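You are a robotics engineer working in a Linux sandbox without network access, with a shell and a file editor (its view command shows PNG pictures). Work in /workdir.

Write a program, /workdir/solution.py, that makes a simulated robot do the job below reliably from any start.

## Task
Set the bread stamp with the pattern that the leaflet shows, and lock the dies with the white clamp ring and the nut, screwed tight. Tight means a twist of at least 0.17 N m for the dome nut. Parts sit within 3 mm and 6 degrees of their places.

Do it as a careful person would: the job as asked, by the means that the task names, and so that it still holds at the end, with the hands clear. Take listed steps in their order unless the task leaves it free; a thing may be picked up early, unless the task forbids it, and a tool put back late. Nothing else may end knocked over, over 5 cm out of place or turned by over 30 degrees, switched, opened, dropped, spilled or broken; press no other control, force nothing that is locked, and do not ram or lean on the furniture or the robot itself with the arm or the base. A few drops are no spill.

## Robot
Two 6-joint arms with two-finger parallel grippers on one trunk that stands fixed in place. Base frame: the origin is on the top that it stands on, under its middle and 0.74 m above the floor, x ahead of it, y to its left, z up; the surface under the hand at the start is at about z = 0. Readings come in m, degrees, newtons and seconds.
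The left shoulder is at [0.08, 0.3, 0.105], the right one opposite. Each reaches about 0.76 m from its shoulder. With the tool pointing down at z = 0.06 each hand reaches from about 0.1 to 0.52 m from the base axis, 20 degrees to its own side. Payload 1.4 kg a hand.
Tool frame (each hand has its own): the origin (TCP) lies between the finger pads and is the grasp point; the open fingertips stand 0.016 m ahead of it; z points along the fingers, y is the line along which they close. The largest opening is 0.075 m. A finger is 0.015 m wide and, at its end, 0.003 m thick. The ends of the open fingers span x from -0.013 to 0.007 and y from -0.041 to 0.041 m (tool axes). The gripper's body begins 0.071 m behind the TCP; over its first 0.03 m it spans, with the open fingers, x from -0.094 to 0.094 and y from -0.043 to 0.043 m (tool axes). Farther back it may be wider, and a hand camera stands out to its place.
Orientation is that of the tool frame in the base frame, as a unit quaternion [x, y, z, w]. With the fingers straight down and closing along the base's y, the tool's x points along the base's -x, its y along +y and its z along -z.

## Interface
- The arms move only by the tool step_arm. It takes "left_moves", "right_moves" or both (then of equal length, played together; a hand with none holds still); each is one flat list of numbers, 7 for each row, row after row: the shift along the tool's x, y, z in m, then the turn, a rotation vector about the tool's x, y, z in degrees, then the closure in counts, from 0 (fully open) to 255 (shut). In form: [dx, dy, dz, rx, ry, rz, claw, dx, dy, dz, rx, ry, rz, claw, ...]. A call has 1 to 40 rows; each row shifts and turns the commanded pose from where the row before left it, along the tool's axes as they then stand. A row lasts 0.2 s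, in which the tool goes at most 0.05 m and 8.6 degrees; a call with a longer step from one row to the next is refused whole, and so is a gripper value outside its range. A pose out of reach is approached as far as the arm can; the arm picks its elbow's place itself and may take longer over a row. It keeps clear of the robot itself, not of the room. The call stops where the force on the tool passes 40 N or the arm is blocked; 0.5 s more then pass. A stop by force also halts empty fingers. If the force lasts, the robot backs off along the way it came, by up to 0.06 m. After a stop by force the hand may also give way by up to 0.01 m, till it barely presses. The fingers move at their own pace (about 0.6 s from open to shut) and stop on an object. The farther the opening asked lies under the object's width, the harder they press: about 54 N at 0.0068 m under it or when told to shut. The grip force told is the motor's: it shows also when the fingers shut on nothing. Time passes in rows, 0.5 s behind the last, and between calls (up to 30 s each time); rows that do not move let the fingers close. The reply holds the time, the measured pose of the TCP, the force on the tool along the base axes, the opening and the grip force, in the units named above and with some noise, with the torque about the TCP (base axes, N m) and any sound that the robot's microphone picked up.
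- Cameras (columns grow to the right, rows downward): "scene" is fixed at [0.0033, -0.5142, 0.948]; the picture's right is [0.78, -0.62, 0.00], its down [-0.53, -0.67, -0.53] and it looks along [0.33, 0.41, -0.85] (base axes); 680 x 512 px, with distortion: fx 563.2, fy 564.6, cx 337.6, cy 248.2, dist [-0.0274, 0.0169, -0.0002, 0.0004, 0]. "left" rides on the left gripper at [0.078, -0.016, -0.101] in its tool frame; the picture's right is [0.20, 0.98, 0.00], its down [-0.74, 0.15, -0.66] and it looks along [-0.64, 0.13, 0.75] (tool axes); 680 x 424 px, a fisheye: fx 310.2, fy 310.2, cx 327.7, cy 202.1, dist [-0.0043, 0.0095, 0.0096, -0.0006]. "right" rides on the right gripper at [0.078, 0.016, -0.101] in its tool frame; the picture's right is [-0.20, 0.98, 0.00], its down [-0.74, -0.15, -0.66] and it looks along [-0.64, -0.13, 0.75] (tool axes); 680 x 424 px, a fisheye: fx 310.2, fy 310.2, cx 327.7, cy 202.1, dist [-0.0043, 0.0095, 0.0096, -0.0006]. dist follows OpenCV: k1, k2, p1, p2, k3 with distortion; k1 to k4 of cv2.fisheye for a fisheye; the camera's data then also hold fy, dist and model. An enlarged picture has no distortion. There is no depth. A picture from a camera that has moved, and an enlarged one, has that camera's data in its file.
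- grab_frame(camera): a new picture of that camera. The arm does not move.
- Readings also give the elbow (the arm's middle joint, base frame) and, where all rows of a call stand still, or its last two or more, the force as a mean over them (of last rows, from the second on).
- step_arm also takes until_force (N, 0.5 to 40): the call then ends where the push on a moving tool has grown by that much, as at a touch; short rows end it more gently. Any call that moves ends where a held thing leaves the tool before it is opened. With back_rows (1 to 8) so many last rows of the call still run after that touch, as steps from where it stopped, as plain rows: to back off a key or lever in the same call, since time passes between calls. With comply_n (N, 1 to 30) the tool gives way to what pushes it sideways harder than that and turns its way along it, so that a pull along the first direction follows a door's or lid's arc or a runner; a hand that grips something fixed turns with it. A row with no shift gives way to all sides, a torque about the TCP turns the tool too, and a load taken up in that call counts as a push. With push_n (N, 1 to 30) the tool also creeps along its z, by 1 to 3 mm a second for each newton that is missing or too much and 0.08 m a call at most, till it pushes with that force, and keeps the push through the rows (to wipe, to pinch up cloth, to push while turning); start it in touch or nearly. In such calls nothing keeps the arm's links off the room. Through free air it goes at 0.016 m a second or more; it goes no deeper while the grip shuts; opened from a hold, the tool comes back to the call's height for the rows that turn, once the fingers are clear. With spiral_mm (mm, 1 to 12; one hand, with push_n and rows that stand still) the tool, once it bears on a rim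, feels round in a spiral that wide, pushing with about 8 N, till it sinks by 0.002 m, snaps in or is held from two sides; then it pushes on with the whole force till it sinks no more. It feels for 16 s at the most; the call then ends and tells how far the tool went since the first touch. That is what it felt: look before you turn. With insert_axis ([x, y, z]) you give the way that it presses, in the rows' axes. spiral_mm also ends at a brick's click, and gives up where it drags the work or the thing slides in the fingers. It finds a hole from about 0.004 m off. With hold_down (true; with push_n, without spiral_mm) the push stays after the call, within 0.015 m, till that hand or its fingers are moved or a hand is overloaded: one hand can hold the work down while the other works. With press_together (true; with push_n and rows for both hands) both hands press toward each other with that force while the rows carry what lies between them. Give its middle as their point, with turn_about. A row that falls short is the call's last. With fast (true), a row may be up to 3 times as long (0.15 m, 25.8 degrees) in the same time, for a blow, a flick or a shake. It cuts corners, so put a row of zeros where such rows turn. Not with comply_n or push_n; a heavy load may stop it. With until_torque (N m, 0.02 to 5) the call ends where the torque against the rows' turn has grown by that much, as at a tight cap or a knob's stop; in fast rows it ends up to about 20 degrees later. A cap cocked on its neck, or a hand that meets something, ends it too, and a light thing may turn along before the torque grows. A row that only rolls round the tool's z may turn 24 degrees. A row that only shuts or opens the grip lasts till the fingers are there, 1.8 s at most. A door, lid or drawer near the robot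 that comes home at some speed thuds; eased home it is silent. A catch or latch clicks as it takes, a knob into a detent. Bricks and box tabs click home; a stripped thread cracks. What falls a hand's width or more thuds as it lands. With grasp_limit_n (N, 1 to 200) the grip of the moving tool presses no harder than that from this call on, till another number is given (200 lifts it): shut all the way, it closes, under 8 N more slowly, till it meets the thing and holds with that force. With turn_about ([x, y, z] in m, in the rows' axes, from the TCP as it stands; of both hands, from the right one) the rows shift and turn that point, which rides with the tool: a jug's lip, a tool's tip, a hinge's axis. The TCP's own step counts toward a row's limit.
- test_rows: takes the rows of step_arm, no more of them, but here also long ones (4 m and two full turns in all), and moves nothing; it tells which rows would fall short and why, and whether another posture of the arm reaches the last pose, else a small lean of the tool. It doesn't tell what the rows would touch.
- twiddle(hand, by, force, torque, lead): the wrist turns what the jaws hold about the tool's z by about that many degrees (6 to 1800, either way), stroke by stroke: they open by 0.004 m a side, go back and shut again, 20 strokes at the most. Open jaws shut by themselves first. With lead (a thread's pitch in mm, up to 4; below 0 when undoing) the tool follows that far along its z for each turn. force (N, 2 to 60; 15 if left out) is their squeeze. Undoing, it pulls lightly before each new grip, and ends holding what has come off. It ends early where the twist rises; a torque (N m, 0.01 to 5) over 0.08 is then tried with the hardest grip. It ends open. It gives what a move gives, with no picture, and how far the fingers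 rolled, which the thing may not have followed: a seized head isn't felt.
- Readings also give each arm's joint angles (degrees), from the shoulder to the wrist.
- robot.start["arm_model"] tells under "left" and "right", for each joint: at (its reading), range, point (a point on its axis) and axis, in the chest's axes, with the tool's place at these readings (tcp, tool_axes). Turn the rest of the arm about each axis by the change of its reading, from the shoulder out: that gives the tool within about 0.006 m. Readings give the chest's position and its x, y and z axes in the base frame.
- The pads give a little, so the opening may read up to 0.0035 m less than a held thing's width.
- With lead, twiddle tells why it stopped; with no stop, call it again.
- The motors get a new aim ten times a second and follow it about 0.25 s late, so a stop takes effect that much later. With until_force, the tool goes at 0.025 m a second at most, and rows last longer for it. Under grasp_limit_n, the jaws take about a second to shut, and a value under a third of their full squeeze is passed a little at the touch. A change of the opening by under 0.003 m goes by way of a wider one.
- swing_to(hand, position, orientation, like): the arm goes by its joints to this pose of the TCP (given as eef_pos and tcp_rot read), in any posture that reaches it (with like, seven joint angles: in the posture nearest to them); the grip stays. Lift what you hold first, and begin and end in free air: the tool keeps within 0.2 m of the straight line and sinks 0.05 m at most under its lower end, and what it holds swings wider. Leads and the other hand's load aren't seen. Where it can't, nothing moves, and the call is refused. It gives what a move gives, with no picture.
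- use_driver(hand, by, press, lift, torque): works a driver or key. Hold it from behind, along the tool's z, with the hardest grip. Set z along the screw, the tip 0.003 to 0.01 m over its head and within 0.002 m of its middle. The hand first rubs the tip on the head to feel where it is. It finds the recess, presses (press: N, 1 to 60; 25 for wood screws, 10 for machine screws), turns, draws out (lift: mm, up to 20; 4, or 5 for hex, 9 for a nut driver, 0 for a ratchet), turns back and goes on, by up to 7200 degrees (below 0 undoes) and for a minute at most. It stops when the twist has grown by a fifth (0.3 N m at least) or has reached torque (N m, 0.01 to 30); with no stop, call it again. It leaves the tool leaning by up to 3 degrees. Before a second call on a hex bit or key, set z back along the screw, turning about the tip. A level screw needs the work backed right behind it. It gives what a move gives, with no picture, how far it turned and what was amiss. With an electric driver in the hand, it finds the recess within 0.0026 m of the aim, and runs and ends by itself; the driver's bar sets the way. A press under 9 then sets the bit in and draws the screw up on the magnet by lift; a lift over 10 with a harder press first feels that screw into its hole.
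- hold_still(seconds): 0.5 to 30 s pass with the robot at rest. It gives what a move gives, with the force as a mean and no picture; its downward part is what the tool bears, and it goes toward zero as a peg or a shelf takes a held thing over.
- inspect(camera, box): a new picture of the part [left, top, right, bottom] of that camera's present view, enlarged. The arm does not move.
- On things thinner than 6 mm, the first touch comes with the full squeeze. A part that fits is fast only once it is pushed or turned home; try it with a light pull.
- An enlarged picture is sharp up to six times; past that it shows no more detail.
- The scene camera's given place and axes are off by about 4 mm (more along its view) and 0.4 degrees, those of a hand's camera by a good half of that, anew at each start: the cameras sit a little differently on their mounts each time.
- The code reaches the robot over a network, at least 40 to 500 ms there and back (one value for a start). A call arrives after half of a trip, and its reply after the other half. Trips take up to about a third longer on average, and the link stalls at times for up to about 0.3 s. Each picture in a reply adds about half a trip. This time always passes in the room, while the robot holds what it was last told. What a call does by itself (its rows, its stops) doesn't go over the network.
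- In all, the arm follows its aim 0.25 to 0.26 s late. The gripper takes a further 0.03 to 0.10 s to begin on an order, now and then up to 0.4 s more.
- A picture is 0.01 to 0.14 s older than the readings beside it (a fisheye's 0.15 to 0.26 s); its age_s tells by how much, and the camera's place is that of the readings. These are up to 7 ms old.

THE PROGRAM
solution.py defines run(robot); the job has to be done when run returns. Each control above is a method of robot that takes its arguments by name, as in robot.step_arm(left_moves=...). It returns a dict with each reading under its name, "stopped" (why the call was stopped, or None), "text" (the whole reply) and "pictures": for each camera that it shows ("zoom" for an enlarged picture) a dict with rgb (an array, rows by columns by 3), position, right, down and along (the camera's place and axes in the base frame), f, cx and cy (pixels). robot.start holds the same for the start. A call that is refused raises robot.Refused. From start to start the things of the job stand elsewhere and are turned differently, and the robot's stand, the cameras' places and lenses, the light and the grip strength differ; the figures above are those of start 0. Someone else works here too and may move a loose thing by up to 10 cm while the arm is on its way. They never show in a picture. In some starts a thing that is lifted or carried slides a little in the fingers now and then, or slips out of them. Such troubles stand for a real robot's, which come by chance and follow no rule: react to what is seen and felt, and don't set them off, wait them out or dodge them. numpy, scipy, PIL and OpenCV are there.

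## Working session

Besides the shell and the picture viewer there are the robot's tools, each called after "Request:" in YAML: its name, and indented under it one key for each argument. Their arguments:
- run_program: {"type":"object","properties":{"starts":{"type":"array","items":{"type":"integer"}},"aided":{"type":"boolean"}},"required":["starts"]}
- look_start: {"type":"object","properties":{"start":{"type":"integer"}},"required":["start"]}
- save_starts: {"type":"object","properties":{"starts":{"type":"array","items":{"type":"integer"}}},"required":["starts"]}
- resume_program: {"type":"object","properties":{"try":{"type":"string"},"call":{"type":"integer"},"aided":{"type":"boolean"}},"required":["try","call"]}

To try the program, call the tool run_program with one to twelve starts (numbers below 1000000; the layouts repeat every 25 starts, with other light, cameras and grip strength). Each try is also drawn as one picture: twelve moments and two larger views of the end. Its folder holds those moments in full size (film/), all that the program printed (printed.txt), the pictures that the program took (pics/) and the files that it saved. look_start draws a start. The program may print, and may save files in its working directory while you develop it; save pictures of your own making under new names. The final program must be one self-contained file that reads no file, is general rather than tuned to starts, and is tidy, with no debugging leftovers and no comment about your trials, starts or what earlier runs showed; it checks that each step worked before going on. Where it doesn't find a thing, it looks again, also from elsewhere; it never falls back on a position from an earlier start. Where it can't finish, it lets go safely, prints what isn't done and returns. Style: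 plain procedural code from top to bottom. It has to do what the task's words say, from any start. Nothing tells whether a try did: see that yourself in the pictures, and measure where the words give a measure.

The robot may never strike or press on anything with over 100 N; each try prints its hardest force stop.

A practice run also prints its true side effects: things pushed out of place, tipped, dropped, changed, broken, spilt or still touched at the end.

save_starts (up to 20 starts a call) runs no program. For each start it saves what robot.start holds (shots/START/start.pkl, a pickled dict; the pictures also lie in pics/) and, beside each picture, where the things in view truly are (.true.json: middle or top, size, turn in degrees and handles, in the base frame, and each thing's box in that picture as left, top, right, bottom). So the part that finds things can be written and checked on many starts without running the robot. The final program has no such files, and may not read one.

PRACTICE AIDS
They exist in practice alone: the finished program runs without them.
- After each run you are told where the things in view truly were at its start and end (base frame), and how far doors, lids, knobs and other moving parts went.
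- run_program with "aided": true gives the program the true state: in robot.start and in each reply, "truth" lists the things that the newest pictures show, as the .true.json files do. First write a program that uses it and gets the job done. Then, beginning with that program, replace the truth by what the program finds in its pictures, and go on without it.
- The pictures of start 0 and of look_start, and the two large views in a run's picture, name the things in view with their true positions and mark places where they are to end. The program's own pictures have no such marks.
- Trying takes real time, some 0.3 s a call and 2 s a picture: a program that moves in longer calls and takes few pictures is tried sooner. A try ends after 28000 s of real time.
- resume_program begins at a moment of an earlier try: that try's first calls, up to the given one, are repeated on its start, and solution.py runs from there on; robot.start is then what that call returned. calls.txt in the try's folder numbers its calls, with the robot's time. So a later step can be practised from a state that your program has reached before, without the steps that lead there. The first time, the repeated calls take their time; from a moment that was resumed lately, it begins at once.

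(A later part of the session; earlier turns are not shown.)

```bash
cd /workdir && cat src/55_look.py src/60_survey.py
```

```text
# ---------------------------------------------------------------- looking

PERIOD = {"clamp ring": 22.5, "nut": 18}  # degrees after which a round part looks the same
FOUND = 0.5  # the share of a shape's edges that a picture has to show
MIDDLE = np.array([0, 0, 8 * MM])


def grey_of(picture):
    """The camera's colour cast, from the picture's greyer pixels."""
    rgb = picture["rgb"].reshape(-1, 3)[::7] + 1.0
    tints = (rgb / rgb.mean(1, keepdims=True))[rgb.max(1) < 245]
    evenness = tints.min(1) / tints.max(1)
    return np.median(tints[evenness >= min(0.72, np.percentile(evenness, 70))], 0)


def around(centre, radius):
    return centre + radius * np.r_[np.eye(3), -np.eye(3)]


def eye_of(camera):
    return camera["pose"] if camera["name"] == "scene" else tool_at(camera, camera["q"]) @ camera["mount"]


def look(job, camera, points=None):
    """A whole picture, or an enlarged one of the points as far as they lie in view. An arm stands for its camera."""
    name, lens, box = camera["name"], camera["lens"], np.zeros((2, 2))
    if points is not None:
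        pixels = project(lens, apply(inv(eye_of(camera)), points))
        box = np.array([pixels.min(0) - 6, pixels.max(0) + 6]).clip(0, np.array(lens["rgb"].shape[1::-1]) - 1)
    if (box[1] - box[0]).min() > 16:
        picture = job["robot"].inspect(camera=name, box=box.astype(int).ravel().tolist())["pictures"]["zoom"]
    else:
        picture = job["robot"].grab_frame(camera=name)["pictures"][name]
    view = make_view(picture, camera["grey"])
    if name != "scene":
        camera["told_mounts"].append(inv(links(camera["foot"], camera["q"])[3]) @ view["pose"])
        camera["q"] = solve(camera["foot"], view["pose"] @ inv(np.mean(camera["told_mounts"][1:], 0)))
    return dict(view, pose=eye_of(camera))


def fingers_in_view(camera):
    return [] if camera["name"] == "scene" else [(finger_shape(camera["width"]), inv(camera["mount"]), 1.2 * MM)]


def shape_of(part):
    return sunk(SHAPES[part["kind"]]) if part["state"] == "set" and part["kind"] not in PERIOD else SHAPES[part["kind"]]


def blockers_near(job, camera, place, ignore=None):
    """What may hide a part at that place: the fingers, the head and the parts next to it."""
    things = [(SHAPES["head"], job["head"])]
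    things += [(SHAPES[part["kind"]], part["pose"]) for part in job["parts"]
               if part is not ignore and part["state"] != "held" and norm(part["pose"][:3, 3] - place) < 0.08]
    return fingers_in_view(camera) + [(shape, inv(eye_of(camera)) @ T, 0.0) for shape, T in things]


def best_fit(view, shape, guesses, blockers, good=0.85, **options):
    best = guesses[0], 0.0
    for guess in guesses:
        best = max(best, fit(view, shape, guess, blockers, **options), key=lambda result: result[1])
        if best[1] > good:
            break
    return best


def find_fingers(job, arm):
    """Measure how the camera sits on the hand, by the outline of the open fingers. Returns the share found, too."""
    view = look(job, arm, apply(tool_at(arm, arm["q"]), around([0, 0, -0.005], 0.05)))
    T, share = fit(view, finger_shape(arm["width"]), inv(arm["told_mounts"][-1]), (), (3 * MM, 0.2))
    trace_fit("fingers", view, finger_shape(arm["width"]), T, (), share, (arm["told_mounts"][-1] @ T)[:3, 3] / MM)
    return inv(T), share


def note_sighting(arm, seen, place, weight):
    """Use a thing's pose in the camera's frame to learn the arm's error."""
    others = [old for old in arm["sightings"]
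              if abs(old[0] - arm["q"]).max() > 4 or norm((old[2] - place)[:3, 3]) > 0.02]
    arm["sightings"] = others + [(arm["q"], seen, place, weight)]
    calibrate(arm)


def see_head(job, arm, sure=True, learn=True):
    """The head's pose as this hand sees it, or None."""
    view = look(job, arm, apply(job["head"], level(circle(60 if sure else 100, 12), 5)))
    blockers, guess = fingers_in_view(arm), inv(view["pose"]) @ job["head"]
    if arm["held"] is not None:
        blockers.append((SHAPES[arm["held"]["kind"]], inv(arm["mount"]) @ arm["grip"], 1 * MM))
    on_head = [(shape_of(part), inv(job["head"]) @ part["pose"]) for part in job["parts"] if part["state"] == "set"]
    whole, shape = sum((placed(*thing) for thing in on_head), SHAPES["head"]), SHAPES["head"]
    T, share = fit(view, whole, guess, blockers, (0.005, 1.5))
    if share < 0.7 or not sure:
        slid = align(view, shape, [guess], blockers, 0.015 if sure else 0.05)[0]
        T, share = best_fit(view, whole, [T] + [slid @ spin(2, a) for a in (0, -6, 6)], blockers)
    blockers += [(other, T @ place, 0.5 * MM) for other, place in on_head]
    T, share = fit(view, shape, T, blockers, (0.003, 0.5), (5, 3))
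    trace_fit("head", view, shape, T, blockers, share, offset(job["head"], view["pose"] @ T), tilt_of(view["pose"] @ T))
    if share < FOUND:
        return None
    if learn:
        note_sighting(arm, T, job["head"], [0.8, 0.8, 1, 1.5, 1.5, 1])
    return eye_of(arm) @ T


def resting_poses(kind):
    """The ways in which the part can lie on a level surface, upright first."""
    if kind in PERIOD:
        ways = [(0, tilt) for tilt in ((0, 180, 90, 42) if kind == "nut" else (0, 90))]
    else:
        ways = [(0, 0), (0, 180), (180, 140)] + [(side, tilt) for side in (0, 120, -120) for tilt in (90, 116)]
    turns = [spin(1, tilt) @ spin(2, -side) @ shift(*-MIDDLE) for side, tilt in ways]
    return [on_table(kind, T) for T in turns]


def on_table(kind, T):
    return shift(0, 0, -lowest(kind, T)) @ T


def lowest(kind, T):
    return apply(T, hull_of(kind))[:, 2].min()


def grounded(eye, kind, T):
    """The pose T, slid along the line of sight till the part rests on the table."""
    ray = apply(T, MIDDLE) - eye[:3, 3]
    return shift(*ray * -lowest(kind, T) / ray[2]) @ T


def over_tray(job, T):
    return abs(apply(inv(job["head"]) @ T, MIDDLE)[:2]).max() < 0.07


def hull_of(kind):
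    points = corners(SHAPES[kind])
    if kind == "nut":
        points = np.r_[points, level(circle(7, 12), 0), level(circle(9.4, 12), 18), level(circle(4, 12), 20)]
    return points[ConvexHull(points).vertices]


def recognise(job, view, kind, place, blockers, reach, known=()):
    """The pose (camera frame) and share of a part that rests near the place, however it lies there."""
    shape, back, ways = SHAPES[kind], inv(view["pose"]), resting_poses(kind)
    headings = np.arange(0, PERIOD[kind], PERIOD[kind] / 3) if kind in PERIOD else np.arange(0, 360, 12)
    guesses = align(view, shape, back @ shift(*place) @ spin(2, headings) @ ways[0], blockers, reach)
    fits = [best_fit(view, shape, [back @ T for T in known] + guesses[:5], blockers)]
    if kind in job["fallen"] and (fits[0][1] < 0.85 or kind == "nut"):
        for way in ways:
            guesses = align(view, shape, back @ shift(*place) @ spin(2, np.arange(0, 360, 15)) @ way, blockers, reach)
            fits.append(best_fit(view, shape, guesses[:3], blockers, spread=(0.01, 8)))
    T, share = max(fits, key=lambda found: (found[1] - 0.25) * len(edge_points(view, shape, found[0], blockers, 6)[0]))
    if known and kind in PERIOD:
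        turned = bearing((inv(back @ known[0]) @ T)[:, 0])
        T = T @ spin(2, wrap(turned, PERIOD[kind]) - turned)
    return T, share


def see_part(job, arm, part, reach):
    """Measure a part that lies within reach (m) of where it was last seen. False if it is not there."""
    kind, middle = part["kind"], apply(part["pose"], MIDDLE)
    view = look(job, arm, around(middle, abs(hull_of(kind)).max() + reach))
    blockers = blockers_near(job, arm, middle, part)
    T, share = recognise(job, view, kind, (*middle[:2], lowest(kind, part["pose"])), blockers, reach, [part["pose"]])
    seen = view["pose"] @ T
    trace_fit(kind, view, SHAPES[kind], T, blockers, share, offset(part["pose"], seen), tilt_of(seen), lowest(kind, seen) / MM)
    if share < FOUND:
        return False
    trust = 0.4 if kind == "nut" else 1
    if abs(lowest(kind, seen)) < 4.5 * MM and not over_tray(job, seen):
        if tilt_of(seen) < 6:
            note_sighting(arm, T, shift(*seen[:2, 3], 0) @ spin(2, bearing(seen[:, 0])), [0, 0, trust, trust, trust, 0])
        else:
            note_sighting(arm, T, on_table(kind, seen), [0, 0, 0.4, 0, 0, 0])
    part["pose"] = eye_of(arm) @ T
    if tilt_of(seen) > 20 and lowest(kind, part["pose"]) < 0:
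        part["pose"] = grounded(eye_of(arm), kind, part["pose"])
    return True


def see_held(job, arm):
    """Measure how the part sits between the fingers; if it is not as it was, with a wider view. False if not seen."""
    if is_empty(arm):
        return False
    kind, shape = arm["held"]["kind"], SHAPES[arm["held"]["kind"]]
    middle, size = apply(held_pose(arm), MIDDLE), abs(hull_of(kind)).max()
    view, blockers, back = look(job, arm, around(middle, size + 0.008)), fingers_in_view(arm), inv(arm["mount"])
    guesses = list(back @ arm["grip"] @ spin(2, np.array([0, -1, 1]) * PERIOD.get(kind, 24) / 3))
    T, share = fit(view, shape, guesses[0], blockers, (0.002, 1.5), (8, 5, 3))
    slipped = [back @ PADS @ spin(1, pitch) @ inv(PADS) @ arm["grip"] @ spin(2, heading)
               for pitch in (0, -12, 12, -25, 25, -40, 40) for heading in (0, -7, 7, -15, 15, -25, 25, -40, 40)]
    for enough, reach, spread in ((0.78, 0, (0.003, 3)), (0.72, 0.01, (0.005, 6)), (0.56, 0.025, (0.008, 12))):
        if share > enough:
            break
        if reach > 0.01:
            view = look(job, arm, around(middle, size + reach))
        if reach:
            guesses = [T] + align(view, shape, slipped, blockers, reach)[:8]
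        other, other_share = best_fit(view, shape, guesses, blockers, good=0.8, spread=spread)
        if other_share > share + 0.1 * ramp(norm(turn_of(other @ inv(T))), 5, 20):
            T, share = other, other_share
    trace_fit("held " + kind, view, shape, T, blockers, share, (arm["mount"] @ T - arm["grip"])[:3, 3] / MM, turn_of(arm["mount"] @ T @ inv(arm["grip"])))
    if share > FOUND:
        arm["grip"] = arm["mount"] @ T
    return share > FOUND


def see_on_head(job, arm, part):
    """The head's pose and the part's pose in the head's frame, as this hand sees them; None for what is not seen."""
    head = see_head(job, arm)
    if head is None:
        return None, None
    kind, expected = part["kind"], head @ inv(job["head"]) @ part["pose"]
    view = look(job, arm, around(apply(expected, MIDDLE), abs(hull_of(kind)).max() + 0.008))
    blockers = blockers_near(job, arm, expected[:3, 3], part)
    guesses = inv(view["pose"]) @ expected @ spin(2, np.array([0, -1, 1]) * PERIOD.get(kind, 9) / 3)
    T, share = best_fit(view, shape_of(part), guesses, blockers, spread=(0.002, 2))
    seen = inv(head) @ view["pose"] @ T
    trace_fit("set " + kind, view, shape_of(part), T, blockers, share, offset(inv(head) @ expected, seen), tilt_of(seen))
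    return head, seen if share > FOUND else None


def go_and_face(job, arm, target, distance, facing=UP, avoid=()):
    """Bring the hand's camera to a clear view of the target, from about that distance and side.

    avoid lists postures that were tried before. False if the arm finds no such place.
    """
    make_room_for(job, arm)
    random, count = np.random.default_rng(len(avoid)), 2500
    lean, sway, roll, stretch = random.uniform([-30, -45, -90, 1], [100, 45, 90, 2], (count, 4)).T
    ray = unit(np.array([0.02, 0, 0.016]) - arm["mount"][:3, 3])
    tools = spin(2, bearing(target - arm["foot"])) @ spin(1, -lean) @ spin(0, sway) @ spin(2, roll) @ spin(1, 180)
    sight = tools[:, :3, :3] @ ray
    tools[:, :3, 3] = target - sight * (distance * stretch)[:, None] - tools[:, :3, :3] @ arm["mount"][:3, 3]
    q = joints_for(arm, tools)
    cost = 4 * (sight @ facing) + 2 * stretch + abs(q - arm["q"]).sum(1) / 300
    cost += sum(3 * ramp(abs(q - old).max(1), 70, 0) for old in avoid)
    best = [i for i in np.argsort(cost) if joint_room(arm, q[i]) > 2][:400]
    if not best:
        return False
    if arm["asked_width"] < FULL_WIDTH:
        set_fingers(job, arm, FULL_WIDTH)
    clear = np.array(best)[clearance(job, arm, q[best], FULL_WIDTH) > (0.025 if arm["sightings"] else 0.049)]
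    return any(travel(job, arm, q[i]) for i in clear[:3])


# ---------------------------------------------------------------- finding things on the table

CELL = 4 * MM
TABLE_GRID = np.stack(np.meshgrid(np.arange(-0.2, 1.0, CELL), np.arange(-0.9, 0.9, CELL), indexing="ij"), -1)


def open_pixels(job, view):
    """1 where the picture does not show the robot."""
    mask, back = np.ones(view["rgb"].shape[:2], np.float32), inv(view["pose"])
    in_front = [balls((0, 0, 0), (0, 0, 900), 32, 45), balls((0, 0, 10), (0, 0, 40), 60, 2)]
    for arm in job["arms"]:
        centres, radii = arm_balls(arm, arm["q"], arm["width"])
        in_front += [balls(arm["foot"] / MM * [1, 1, 0.2], arm["foot"] / MM, 55, 3), np.c_[centres[0], radii]]
        if norm((back @ eye_of(arm))[:3, 3]) < 0.02:
            mask[silhouette(view, finger_shape(arm["width"]), inv(arm["mount"])) > 0] = 0
            in_front[-1] = in_front[-1][:LINK_BALLS]
    for ball in np.concatenate(in_front):
        centre = apply(back, ball[:3])
        if centre[2] > 2 * ball[3]:
            radius = int(0.85 * view["f"] * ball[3] / norm(centre))
            cv2.circle(mask, project(view, centre).astype(int).tolist(), radius, 0, -1)
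    return mask


def from_above(view, images, height, grid):
    """The images as they lie on a level plane at that height; 0 outside the view."""
    seen = apply(inv(view["pose"]), np.dstack([grid, np.full(grid.shape[:2], height)]))
    pixels = project(view, seen)
    inside = in_picture(view, pixels) & (seen[..., 2] > 0.02)
    return [sample(image, pixels) * inside for image in images]


def disc(radius, hole=-1):
    r = np.hypot(*np.ogrid[-int(radius):int(radius) + 1, -int(radius):int(radius) + 1])
    kernel = ((r <= radius) & (r > hole)).astype(np.float32)
    return kernel / kernel.sum()


def spots(job, view, colour, radius, height, centre, within):
    """Places near centre where a patch of that colour and size lies at that height, the clearest first."""
    free, back = open_pixels(job, view), inv(view["pose"])
    for part in job["parts"]:
        if part["state"] == "set" and (back @ part["pose"])[2, 3] > 0.05:
            free[silhouette(view, SHAPES[part["kind"]], back @ part["pose"]) > 0] = 0
    images = [likeness(view, colour if colour in HUES else "grey"), free, view["hsv"][..., 2]]
    like, free, value = from_above(view, images, height, TABLE_GRID)
    if job["leaflet"] is not None:
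        cells = apply(back, level(TABLE_GRID.reshape(-1, 2) / MM, height / MM))
        free *= ~hidden(cells, LEAFLET_AND_WALL, back @ job["leaflet"]).reshape(free.shape)
    if colour == "white":
        usual = cv2.medianBlur((value * 200).clip(0, 255).astype(np.uint8), 23) / 200
        like = like * ramp(value / (usual + 0.02), 1.03, 1.35).astype(np.float32)
    patch, margin = disc(radius / CELL), disc(2.4 * radius / CELL, 1.6 * radius / CELL)
    score = cv2.filter2D(like * free, -1, patch) / (cv2.filter2D(free, -1, patch) + 0.3)
    score -= 1.5 * cv2.filter2D(like * (free if colour in HUES else 1), -1, margin)
    score[norm(TABLE_GRID - centre[:2], axis=2) > within] = 0
    found = []
    while len(found) < 4 and score.max() > 0.15:
        found.append(np.r_[TABLE_GRID[np.unravel_index(score.argmax(), score.shape)], height])
        score[norm(TABLE_GRID - found[-1][:2], axis=2) < 1.8 * radius] = 0
    return found


def on_level(eye, T, height, centre=(0, 0, 0)):
    """The pose T (camera frame), slid along the line of sight till its centre is at that height, and set level."""
    seen = eye @ T
    ray = apply(seen, centre) - eye[:3, 3]
    place = eye[:3, 3] + ray * (height - eye[2, 3]) / ray[2]
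    return shift(*place) @ spin(2, bearing(seen[:, 0])) @ shift(*-np.array(centre))


# ---------------------------------------------------------------- the leaflet

SHEET = shift(0, -0.0965, 0.005) @ spin(0, 60)  # x to the right and y up the page, from the middle of its lower edge
PANELS = np.array([-152, -51, 50, 150.5])  # mm; two rows of four pictures
PANEL_ROWS = (190, 63)
TOP_VIEW = (150.3, 63.3)
STEP_ICONS = [(-14, 255), (85.7, 253), (187, 255)]
DIES = ("leaf die", "sun die", "ring die", "block die")


def on_sheet(points):
    return apply(SHEET, level(np.array(points, float), 0))


def leaflet_shape():
    page = rectangle(210, 148.5) + [0, 148.5]
    frames = [rectangle(50, 65) + [x, y] for x in (-151.5, -50.5, 50.2, 151) for y in (202, 70.5)]
    edges = [loop(on_sheet(outline)) for outline in [page, circle(45.2, 36) + TOP_VIEW, *frames]]
    return [piece("paper", [solid(on_sheet(page) + [0, 0.003, 0], on_sheet(page), slack=1)], edges)]


LEAFLET = leaflet_shape()


def leaflet_guesses(job, view):
    """Poses at which two rows of coloured pictures on pale paper would explain the view, the best first."""
    between = np.r_[PANELS - 50, 201]
    rows = [(y, np.r_[PANELS - 27, PANELS + 27], 1) for y in PANEL_ROWS]
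    rows += [(y, between, 0) for y in (225, 148, 103, 15)] + [(250, PANELS - 15, 0), (282, np.arange(20, 200, 40), 0)]
    grid, rgb = TABLE_GRID[::2, ::2], cv2.GaussianBlur(view["rgb"], (0, 0), 1)
    images = [np.sqrt(rgb.min(2) / 255), ramp(view["hsv"][..., 1], 0.1, 0.4), open_pixels(job, view)]
    maps = []
    for y, _, _ in rows:
        pale, coloured, free = from_above(view, images, on_sheet([[0, y]])[0, 2], grid)
        layer = np.dstack([free, coloured * free, pale * free, pale * pale * free])
        maps.append(cv2.blur(layer.astype(np.float32), (2, 2)))
    guesses = []
    for heading in range(-180, 180, 5):
        sums = np.zeros((2, *maps[0].shape), np.float32)
        for (y, xs, inked), layer in zip(rows, maps):
            for point in apply(spin(2, heading), on_sheet([[x, y] for x in xs])):
                sums[inked] += np.roll(layer, -np.round(point[:2] / (2 * CELL)).astype(int), (0, 1))
        count = sums[..., 0] + 1e-3
        coloured, pale, square = (sums[..., k] / count for k in (1, 2, 3))
        score = coloured[1] - coloured[0] + 2 * (pale[0] - pale[1]) - 2 * np.sqrt(abs(square[0] - pale[0] ** 2))
        score *= np.sqrt(count[0] * count[1]) / (np.sqrt(count[0] * count[1]) + 8)
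        score[grid @ spin(2, heading)[:2, 1] < 0.25] = -np.inf  # the page faces the robot
        best = np.unravel_index(score.argmax(), score.shape)
        guesses.append((score[best], shift(*grid[best], 0) @ spin(2, heading)))
    return [T for _, T in sorted(guesses, key=lambda guess: -guess[0])[:6]]


def fit_leaflet(view, guess, reaches):
    """The page's frames repeat, so it is also tried up to one picture to either side."""
    fits = [(x, fit(view, LEAFLET, guess @ shift(x, 0, 0), (), (0.01, 2), reaches)) for x in np.linspace(-0.1, 0.1, 9)]
    return max(fits, key=lambda found: found[1][1] - 0.3 * abs(found[0]))[1]


def find_leaflet(job, camera):
    view = look(job, camera)
    view["open"] = open_pixels(job, view)
    guesses = [inv(view["pose"]) @ T for T in leaflet_guesses(job, view)]
    T = best_fit(view, LEAFLET, guesses, (), spread=(0.01, 2), reaches=(10, 5, 3))[0]
    T, share = fit_leaflet(view, T, (7, 5, 3))
    trace_fit("leaflet", view, LEAFLET, T, (), share, (view["pose"] @ T)[:3, 3] / MM, turn_of(view["pose"] @ T))
    if share > 0.45:
        read_leaflet(job, camera, view["pose"] @ T)


def read_leaflet(job, camera, guess):
    """Measure the leaflet's pose, and read the dies that it shows: six in the top view, and one for each step."""
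    view = look(job, camera, apply(guess, corners(LEAFLET) * [1.25, 1, 1]))
    view["open"] = open_pixels(job, view)
    T, share = fit_leaflet(view, inv(view["pose"]) @ guess, (16, 8, 4, 3))
    trace_fit("page", view, LEAFLET, T, (), share, (view["pose"] @ T)[:3, 3] / MM, turn_of(view["pose"] @ T))
    if share < 0.5:
        return
    before, job["leaflet"] = job["leaflet"], on_level(view["pose"], T, 0.13, (0, -0.02, 0.13))
    if before is None or abs((inv(before) @ job["leaflet"])[0, 3]) > 0.04:
        job["printed"] = [None] * 9
    for index, centre in enumerate(np.r_[circle(29, 6) + TOP_VIEW, STEP_ICONS]):
        pixels = project(view, apply(T, on_sheet(np.r_[circle(2, 6), circle(5, 12)] + centre)))[None]
        shares = [sample(likeness(view, SHAPES[kind][0]["colour"]), pixels).mean() for kind in DIES]
        in_sight = in_picture(view, pixels).all() and sample(view["open"], pixels).min() > 0.5
        if in_sight and 2 * max(shares) - sum(shares) > 0.6:
            job["printed"][index] = DIES[np.argmax(shares)]
    trace("printed", job["printed"])


# ---------------------------------------------------------------- the first look round

def find_head(job, camera):
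    for place in spots(job, look(job, camera), "brown", 0.05, HEAD_HEIGHT + 0.004, np.array([0.3, 0]), 0.5):
        view = look(job, camera, around(place, 0.1))
        view["open"], shape = open_pixels(job, view), SHAPES["head"]
        slid = align(view, shape, [inv(view["pose"]) @ shift(*place[:2], HEAD_HEIGHT)], (), 0.04)[0]
        T, share = best_fit(view, shape, slid @ spin(2, np.arange(0, 60, 7.5)), (), good=1)
        trace_fit("find head", view, shape, T, (), share, (view["pose"] @ T)[:3, 3] / MM, turn_of(view["pose"] @ T))
        if share > FOUND and tilt_of(view["pose"] @ T) < 10:
            job["head"] = on_level(view["pose"], T, HEAD_HEIGHT)
            return


def find_head_and_leaflet(job):
    """Use the scene camera, before and after the arms draw back, and then the hands' cameras as they pan."""
    scene = job["scene"]
    pans = [(arm, side * np.sign(arm["foot"][1])) for side in (-35, -10, -60) for arm in job["arms"]]
    for index, (camera, pan) in enumerate([(scene, 0), (scene, 0), *pans]):
        if index:
            make_room_for(job, camera)
        if pan and not travel(job, camera, PARKED + [pan, 0, 0, 0, 0, 0]):
            continue
        if job["leaflet"] is None or None in job["printed"] and not pan:
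            find_leaflet(job, camera)
        if job["head"] is None and index:
            find_head(job, camera)
        if job["head"] is not None and job["leaflet"] is not None:
            turned = bearing((inv(job["head"]) @ job["leaflet"])[:, 0])
            job["head"] = job["head"] @ spin(2, 60 * round(turned / 60))
            return True
    return False


def learn_arm(job, arm):
    """Look at the head from several sides, to learn the camera's seat and the error of the arm's readings."""
    if park(job, arm):
        find_wrist_stop(job, arm)
    tried, clearest = [], 0.5
    while len(arm["sightings"]) < 3 and len(tried) < 6 and go_and_face(job, arm, job["head"][:3, 3], 0.2, avoid=tried):
        tried.append(arm["q"])
        if clearest < 0.85:
            mount, share = find_fingers(job, arm)
            if share > clearest:
                arm["mount"], clearest = mount, share
        see_head(job, arm, sure=False)
    trace("error", arm["name"], arm["error"], error_at_home(arm) / MM)
    return len(arm["sightings"]) > 1


def agree_on_origin(job):
    """The arms know better than the scene camera where the base is: move all that is known to suit them."""
    change = shift(*-np.mean([error_at_home(arm)[:2] for arm in job["arms"]], 0), 0)
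    job.update(head=change @ job["head"], leaflet=change @ job["leaflet"])
    job["scene"]["pose"] = change @ job["scene"]["pose"]
    for arm in job["arms"]:
        arm["sightings"] = [(q, seen, change @ place, weight) for q, seen, place, weight in arm["sightings"]]
        calibrate(arm)
    job["table"] += [job["head"][:2, 3], job["leaflet"][:2, 3]]


def read_steps(job):
    """What goes where, in the leaflet's order: (kind, pocket) for the dies, then clamp ring and nut. Or None."""
    tried = []
    for arm in job["arms"] * 3:
        if None in job["printed"]:
            page = job["leaflet"] @ SHEET
            if go_and_face(job, arm, apply(page, [0.08, 0.15, 0]), 0.28, page[:3, 2], tried):
                tried.append(arm["q"])
                read_leaflet(job, arm, job["leaflet"])
    pattern, order = job["printed"][:6], job["printed"][6:]
    if None in pattern:
        return None
    pockets = sorted(range(6), key=lambda pocket: (order + pattern).index(pattern[pocket]))
    return [(pattern[pocket], pocket) for pocket in pockets] + [("clamp ring", None), ("nut", None)]


# ---------------------------------------------------------------- finding the parts

def nearest_arm(job, place):
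    return min(job["arms"], key=lambda arm: norm(arm["foot"] - place))


def loose_parts(job, kind):
    return [part for part in job["parts"] if part["kind"] == kind and part["state"] == "loose"]


def missing(job, wanted):
    return [kind for kind, number in wanted.items() if sum(part["kind"] == kind for part in job["parts"]) < number]


def examine(job, camera, kind, place):
    """The pose of a part of that kind that lies at the place, or None."""
    shape, view = SHAPES[kind], look(job, camera, around(place, 0.05))
    blockers = blockers_near(job, camera, place)
    T, share = recognise(job, view, kind, place - [0, 0, 0.01], blockers, 0.02)
    seen, coloured = view["pose"] @ T, likeness(view, shape[0]["colour"])[silhouette(view, shape, T) > 0]
    visible, whole = (len(edge_points(view, shape, T, things, 6)[0]) + 1 for things in (blockers, ()))
    upright, on_the_table = tilt_of(seen) < 6, abs(lowest(kind, seen)) < 0.035 * T[2, 3]
    needed = FOUND + 0.1 * (not upright) + 0.4 * ramp(visible / whole, 0.55, 0.15)
    trace_fit("scan " + kind, view, shape, T, blockers, share, seen[:3, 3] / MM, bearing(seen[:, 0]), tilt_of(seen), lowest(kind, seen) / MM, coloured.mean() if share else 0, visible, whole)
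    if share < needed or coloured.mean() < 0.3:
        return None
    if upright and on_the_table:
        return on_level(view["pose"], T, MIDDLE[2], MIDDLE)
    if kind not in job["fallen"] or not (on_the_table or over_tray(job, seen) or share > 0.75):
        return None
    return grounded(view["pose"], kind, seen) if on_the_table else seen


def scan(job, camera, wanted):
    """Add the parts that this camera shows to those known, till there are as many of each kind as wanted."""
    wide, centre = look(job, camera), job["head"][:3, 3]
    for kind in missing(job, wanted):
        colour, radius = SHAPES[kind][0]["colour"], 0.012 if kind == "nut" else 0.018
        places = spots(job, wide, colour, radius, 0.01, centre, 0.65)
        if kind in job["fallen"]:
            on_head = spots(job, wide, colour, radius, HEAD_HEIGHT + 0.018, centre, 0.06)[:2]
            smaller = [place for place in spots(job, wide, colour, 0.5 * radius, 0.015, centre, 0.65)
                       if all(norm(place - other) > 0.03 for other in places)]
            places = on_head * (camera is not job["scene"]) + places + smaller
        for place in places:
            taken = [apply(part["pose"], MIDDLE) for part in loose_parts(job, kind)]
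            if kind not in missing(job, wanted) or any(norm(place - other) < 0.025 for other in taken):
                continue
            seen = examine(job, camera, kind, place)
            known = [part["pose"] for part in job["parts"]] + job["mirages"] * (camera is job["scene"])
            if seen is not None and all(norm((other - seen)[:3, 3]) > 0.008 for other in known):
                job["parts"].append(dict(kind=kind, pose=seen, state="loose"))
                job["table"].append(seen[:2, 3])


def search(job, wanted, near=None):
    """Look till as many parts are known as wanted: near a place if there is one, from afar, and then all round."""
    all_round = [job["head"][:3, 3], *apply(job["head"], level(circle(280, 8)[[0, 4, 6, 7, 5, 1, 3]], -74))]
    close_by, tried = [near] * (near is not None), []
    for step in close_by + [job["scene"]] + close_by * 2 + job["arms"] + all_round:
        if not missing(job, wanted):
            return True
        if isinstance(step, dict):
            make_room_for(job, job["scene"])
            scan(job, step, wanted)
        elif go_and_face(job, nearest_arm(job, step), step, 0.27, avoid=tried[-2:]):
            tried.append(nearest_arm(job, step)["q"])
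            scan(job, nearest_arm(job, step), wanted)
    return not missing(job, wanted)


def find_another(job, kind, near=None):
    return search(job, {kind: 1 + sum(part["kind"] == kind for part in job["parts"])}, near)


def find_again(job, part):
    """The part is not where it was thought to be; from now on, its kind may also be found fallen over."""
    near = np.r_[part["pose"][:2, 3], HEAD_HEIGHT * over_tray(job, part["pose"])]
    trace("LOST", part["kind"], near / MM)
    job["parts"] = [other for other in job["parts"] if other is not part]
    job["mirages"].append(part["pose"])
    job["fallen"].add(part["kind"])
    find_another(job, part["kind"], near)
```

```bash
cd /workdir && cat src/70_plan.py src/90_run.py
```

```text
# ---------------------------------------------------------------- choosing a hand and a grasp

PADS = shift(0, 0, 11 * MM)  # where the pads grip, in the tool's frame
GRIPS = {  # height of the fingertips (mm), outline between the pads (mm), bearings of the tool
    "leaf die": (10.6, LEAF_OUTLINE, np.arange(0, 360, 15)),
    "sun die": (10.6, circle(10.42, 8), np.arange(22.5, 360, 45)),
    "ring die": (10.6, circle(9.63, 32), np.arange(0, 360, 22.5)),
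    "clamp ring": (3.5, circle(20, 16), np.arange(11.25, 360, 22.5)),
    "nut": (5.5, circle(12, 20), np.arange(9, 360, 18))}
WEDGE_PINCHES = [  # middle (mm), bearing of the tool, width (mm)
    (-4.4, 0, 90, 38), (-5, 3.5, 105, 40), (-5, -3.5, 75, 40), (-6.2, 7.6, 120, 42), (-6.2, -7.6, 60, 42),
    (-1.2, -5.9, 30, 40), (-1.2, 5.9, 150, 40)]


def grasp_from_above(tip, bearings, lean, sway=0):
    """Tool poses on a part's z axis, with the fingers' lowest corner at tip (mm).

    The tool leans about the line of closing, and that line slopes by sway.
    """
    height = tip + 5 * np.cos(np.radians(lean)) + 6 * abs(np.sin(np.radians(lean))) + 0.22 * abs(sway)
    return shift(0, 0, height * MM) @ spin(2, bearings) @ spin(0, sway) @ spin(1, 180 + lean) @ inv(PADS)


def grasps_for(kind):
    """The grasps with which the part can be set: tool poses in its frame, and its width between the pads."""
    tip, outline, bearings = GRIPS[kind]
    widths = np.ptp(spin(2, bearings)[:, :2, 1] @ outline.T, axis=1).round()
    styles = [(tip, lean, 0) for lean in range(-45, 46, 5)]
    styles += [(8.5 if kind == "nut" else tip, lean, sway)
               for lean in (-45, -50, -54, -58) for sway in range(-20, 21, 10)]
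    poses = [grasp_from_above(tip, bearings, lean, sway) for tip, lean, sway in styles]
    return np.concatenate(poses), np.tile(widths * MM, len(styles))


def righting_grasps(kind):
    """Grasps from all sides, for a part that has fallen over: tool poses, widths, and costs of a poor hold."""
    tip, outline, bearings = GRIPS[kind]
    widths = np.ptp(spin(2, bearings)[:, :2, 1] @ outline.T, axis=1).round()
    if kind in PERIOD:
        found, pinches = [], [((0, 0, hull_of(kind)[:, 2].max() / 2 / MM), bearings, widths)]
    else:
        found = [(grasp_from_above(tip, bearings, lean), widths) for lean in range(-90, 46, 5)]
        pinches = [((x, y, 4.2), [turned, turned + 180], [width] * 2) for x, y, turned, width in WEDGE_PINCHES]
    found += [(shift(*np.array(centre) * MM) @ spin(2, bearings) @ spin(1, lean) @ inv(PADS), widths)
              for centre, bearings, widths in pinches for lean in range(0, 360, 4)]
    grasps, widths = (np.concatenate(column) for column in zip(*found))
    askew = [grasps @ PADS @ spin(0, sway) @ inv(PADS) @ shift(0, 0, -2.5 * MM) for sway in (-12, 0, 12)]
    return np.concatenate([grasps, *askew]), np.tile(widths * MM, 4), np.repeat([0, 25, 15, 25], len(grasps))


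def awkwardness(job, arm, tools, q):
    """Costs of leaning, of joints near their ends, of a poor view, and of poses like those that have failed."""
    lean, slant = 180 - tilt_of(tools), 180 - tilt_of(tools @ arm["mount"])
    cost = (lean / 25) ** 2 + 7 * abs(tools[:, 2, 1]) + 3 * ramp(slant, 50, 85) ** 2
    cost += 1.5 * ramp(joint_room(arm, q), 5, 0) ** 2 + 3 * ramp(q[:, 2], 62, 27) ** 2 + (q[:, 5] / 150) ** 2
    sight = np.linspace((tools @ PADS)[:, :3, 3], (tools @ arm["mount"])[:, :3, 3] + [0, 0, 0.02], 8, axis=1)
    cost += 4 * ramp(gap_to([(STAND, job["head"])], sight[:, 2:], 0.0), 0.025, 0.005)
    for T in arm["failed"]:
        alike = (tools[:, :3, :3] * T[:3, :3]).sum((1, 2))
        cost += 2 * ramp(norm((tools - T)[:, :3, 3], axis=1), 0.04, 0.02) * ramp(alike, 2, 3)
    return cost


def grasp_costs(job, arm, part, tools, widths, least_gap=0.0):
    """How awkward each tool pose is for the arm; infinite where it is out of reach or touches something."""
    q, costs = joints_for(arm, tools), np.full(len(tools), np.inf)
    usable = joint_room(arm, q) > -1e-3
    for width in np.unique(widths):
        these = usable & (widths == width)
        if these.any():
            usable[these] = clearance(job, arm, q[these], width, ignore=part) > least_gap
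    if usable.any():
        costs[usable] = awkwardness(job, arm, tools[usable], q[usable])
    return costs


def lenient_costs(job, arm, part, tools, width):
    """Like grasp_costs, but a pose counts as reached if the tool gets within a few degrees of it."""
    reached = tool_at(arm, posture(arm, tools))
    miss = norm(turn_of(reached @ inv(tools)), axis=1) / 4 + norm((reached - tools)[:, :3, 3], axis=1) / (3 * MM)
    return np.where(miss < 1, 2 * miss + grasp_costs(job, arm, part, reached, width, -2 * MM), np.inf)


def free_spots(job, part):
    """Places on the table with room all round, the handiest first: some for both arms, one near each."""
    grid = np.array([[x, y, 0.01] for x in np.arange(0.12, 0.53, 0.02) for y in np.arange(-0.44, 0.45, 0.02)])
    table = ConvexHull(job["table"]).equations
    grid = grid[(grid[:, :2] @ table[:, :2].T + table[:, 2]).max(1) < 0]
    room = gap_to(surroundings(job, part), grid[:, None], 0.0, enough=0.09)
    ranges = np.array([norm((grid - arm["foot"])[:, :2], axis=1) for arm in job["arms"]])
    leaflet = gap_to([(LEAFLET_AND_WALL, job["leaflet"]), (MAST, np.eye(4))], grid[:, None], 0.0, enough=0.13)
    merit, strain, spots = np.where(room > 0.04, 2 * room + leaflet, -np.inf), abs(ranges - 0.3), []
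    for cost in (strain.max(0), strain.max(0), strain.max(0), *strain):
        best = np.argmax(merit - cost)
        if np.isfinite(merit[best]):
            spots.append(grid[best, :2])
            merit[norm(grid - grid[best], axis=1) < 0.07] = -np.inf
    return spots


def table_poses(job, part):
    return [T for spot in free_spots(job, part) for T in shift(*spot, 0) @ spin(2, np.arange(0, 360, 30))]


def with_other_parked(job, arm):
    return dict(job, arms=[other if other is arm else dict(other, q=PARKED) for other in job["arms"]])


def costs_for_both(job, part, tools, widths, least_gap=0.0):
    """The left arm's costs for these tool poses, followed by the right arm's."""
    return np.concatenate([grasp_costs(with_other_parked(job, arm), arm, part, tools, widths, least_gap)
                           for arm in job["arms"]])


def plan_transfer(job, part, seats):
    """The first move of the cheapest chain that takes the part to one of the seats, if need be by way of the table.

    Returns its cost in all, the arm, the grasp with its width, whether it is direct, and else the stop on the table.
    """
    grasps, widths = grasps_for(part["kind"])
    poor_hold = np.tile(0.75 * ramp(widths - widths.min(), 0, 3 * MM), 2)

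    def costs_at(poses, opening):
        return np.array([costs_for_both(job, part, T @ grasps, widths + opening) + poor_hold for T in poses])

    taking, seating = costs_at([part["pose"]], 10 * MM)[0], 2 * costs_at(job["head"] @ seats, 5 * MM).min(0)
    if np.isinf(taking.min()) or tilt_of(part["pose"]) > 60:
        return plan_righting(job, part)
    stops, onward = [None], seating[None]
    if (taking + seating).min() > 4:
        stops += table_poses(job, part)
        at_stops = costs_at(stops[1:], 10 * MM)
        for _ in range(4):
            onward = np.r_[[seating], at_stops + 4 + (at_stops + onward.min(0)).min(1, keepdims=True)]
    stop, hand, grasp = np.unravel_index(np.argmin(taking + onward), (len(stops), 2, len(grasps)))
    return dict(cost=(taking + onward).min(), part=part, arm=job["arms"][hand], grasp=grasps[grasp],
                width=widths[grasp], direct=stop == 0, stop=stops[stop])


def plan_righting(job, part):
    """A move that takes a fallen part so that it can be set down as nearly upright as may be."""
    grasps, widths, poor_hold = righting_grasps(part["kind"])
    tilt_left = 180 - tilt_of(grasps) - np.where(grasps[:, 2, 0] < 0, 52, 41)
    costs = np.tile(poor_hold + tilt_left.clip(30) / 2, 2)
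    for short, least_gap in ((0, -1.2 * MM), (0.025, 0)):
        tools = part["pose"] @ grasps @ shift(0, 0, -short)
        costs += costs_for_both(job, part, tools, widths + 10 * MM, least_gap) / 2
    hand, grasp = divmod(np.argmin(costs), len(grasps))
    return dict(cost=costs.min() + 20, part=part, arm=job["arms"][hand], grasp=grasps[grasp], width=widths[grasp],
                direct=False, stop=None)


def plan_landing(job, arm, wanted):
    """Where to set the held part on the table: as wanted, or else as nearly upright as the hand allows. Or None."""
    part, tool = arm["held"], inv(arm["grip"])
    level_poses = np.array([wanted] * (wanted is not None) + table_poses(job, part))
    axis = unit(np.cross(UP, tool[:3, 2]))
    for tilt in range(0, 180, 2):
        poses, steeper = (level_poses @ on_table(part["kind"], turn(*angle * axis)) for angle in (tilt, tilt - 3))
        costs = lenient_costs(job, arm, part, steeper @ tool, arm["width"] + 12 * MM)
        costs[0] -= 100 * (wanted is not None)
        if np.isfinite(costs.min()):
            return poses[np.argmin(costs)]
    return None


def plan_stroke(job, nut):
    """The arm and the tool poses (nut's frame) for the longest clockwise stroke round the stud, or None."""
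    bearings, best, choice = np.arange(360, 0, -STROKE_STEP), 0, None
    for arm in job["arms"]:
        for lean in range(-35, 36, 5):
            tools = grasp_from_above(GRIPS["nut"][0], bearings, lean)
            costs = sum(grasp_costs(with_other_parked(job, arm), arm, nut, job["head"] @ shift(0, 0, z) @ tools,
                                    NUT_OPENING) for z in (NUT_STARTED, NUT_HOME))
            for first in range(len(tools)):
                length = np.argmin(np.r_[np.isfinite(np.roll(costs, -first))[:25], False])
                merit = (length - 2) / (1 + (lean / 30) ** 2) - np.roll(costs, -first)[:length].sum() / 50
                if merit > best:
                    best, choice = merit, (arm, np.roll(tools, -first, 0)[:length])
    return choice


CLAMP_HOME, NUT_STARTED, NUT_HOME = 8.53 * MM, 24.7 * MM, 18.5 * MM  # heights in the head's frame
NUT_OPENING = 34 * MM
STROKE_STEP = 7.5


def seats_for(kind, pocket):
    """Where the part is let go, in the head's frame; a round one may be turned any way."""
    if pocket is not None:
        return spin(2, [60 * pocket]) @ shift(MOTIF_RADIUS, 0, 0)
    return shift(0, 0, NUT_STARTED if kind == "nut" else 16.5 * MM) @ spin(2, np.arange(0, 360, 15))


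# ---------------------------------------------------------------- the job

def new_camera(start, name):
    grey = grey_of(start["pictures"][name])
    lens = make_view(start["pictures"][name], grey)
    return dict(name=name, grey=grey, lens=lens, pose=lens["pose"])


def new_arm(start, name):
    camera = new_camera(start, name)
    read = pose(Rotation.from_quat(start[name + "_tcp_rot"]).as_matrix(), start[name + "_eef_pos"])
    foot, mount = np.array([0.06, 0.3 if name == "left" else -0.3, 0.105]), inv(read) @ camera["pose"]
    q, width = solve(foot, read), start[name + "_width"]
    return dict(camera, foot=foot, mirror=np.array([-1, 1, 1, 1, -1, -1]) if name == "left" else 1, told_mounts=[mount],
                mount=mount, error=np.zeros(9), sightings=[], home=q, q=q, aim=q, width=width, asked_width=width,
                highest=HIGHEST.copy(), held=None, grip=None, failed=[])


def assemble(job):
    """Do the job. Returns what is left undone, or None."""
    if not find_head_and_leaflet(job):
        return "nothing is set: the stamp head or the leaflet was not found"
    if not all(learn_arm(job, arm) for arm in job["arms"]):
        return "nothing is set: a hand's camera could not make out the stamp head"
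    agree_on_origin(job)
    steps = read_steps(job)
    if steps is None:
        return "nothing is set: the leaflet could not be read"
    search(job, {**{kind: max(2, job["printed"][:6].count(kind)) for kind in DIES}, "clamp ring": 1, "nut": 1})
    trace("SURVEY", job["head"][:3, 3] / MM, bearing(job["head"][:, 0]), job["leaflet"][:3, 3] / MM, len(job["parts"]))
    for index, (kind, pocket) in enumerate(steps):
        part = set_part(job, kind, pocket)
        if part is None:
            return "not set: " + ", ".join(kind for kind, _ in steps[index:])
    for _ in range(4):
        if screw_down(job, part):
            return None
        if not is_seated(job, nearest_arm(job, job["head"][:3, 3]), part, inv(job["head"]) @ part["pose"]):
            part = set_part(job, "nut", None)
            if part is None:
                return "the nut is not on the stud"
    return "the nut is not tight"


def withdraw(job, arm):
    """Let go of whatever the hand has, and take it well clear of the work."""
    if arm["held"] is not None:
        put_down(job, arm, None)
    elif arm["asked_width"] == 0:
        set_fingers(job, arm, NUT_OPENING)
        lift(job, arm, 0.04)
    park(job, arm)


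def run(robot):
    robot = trace_robot(robot)
    start = robot.start
    arms = [new_arm(start, "left"), new_arm(start, "right")]
    job = dict(robot=robot, arms=arms, scene=new_camera(start, "scene"), head=None, leaflet=None, printed=[None] * 9,
               parts=[], fallen=set(), mirages=[], table=[arm["foot"][:2] for arm in arms])
    try:
        undone = assemble(job)
    except robot.Refused as refusal:
        undone = f"the stamp is unfinished, because the robot refused a move ({refusal})"
    for arm in arms:
        try:
            withdraw(job, arm)
        except robot.Refused:
            undone = undone or f"the {arm['name']} hand is not drawn back"
    trace("END", undone)
    print(f"Not done: {undone}." if undone else "The dies are set and locked, and the nut is tight.")
```

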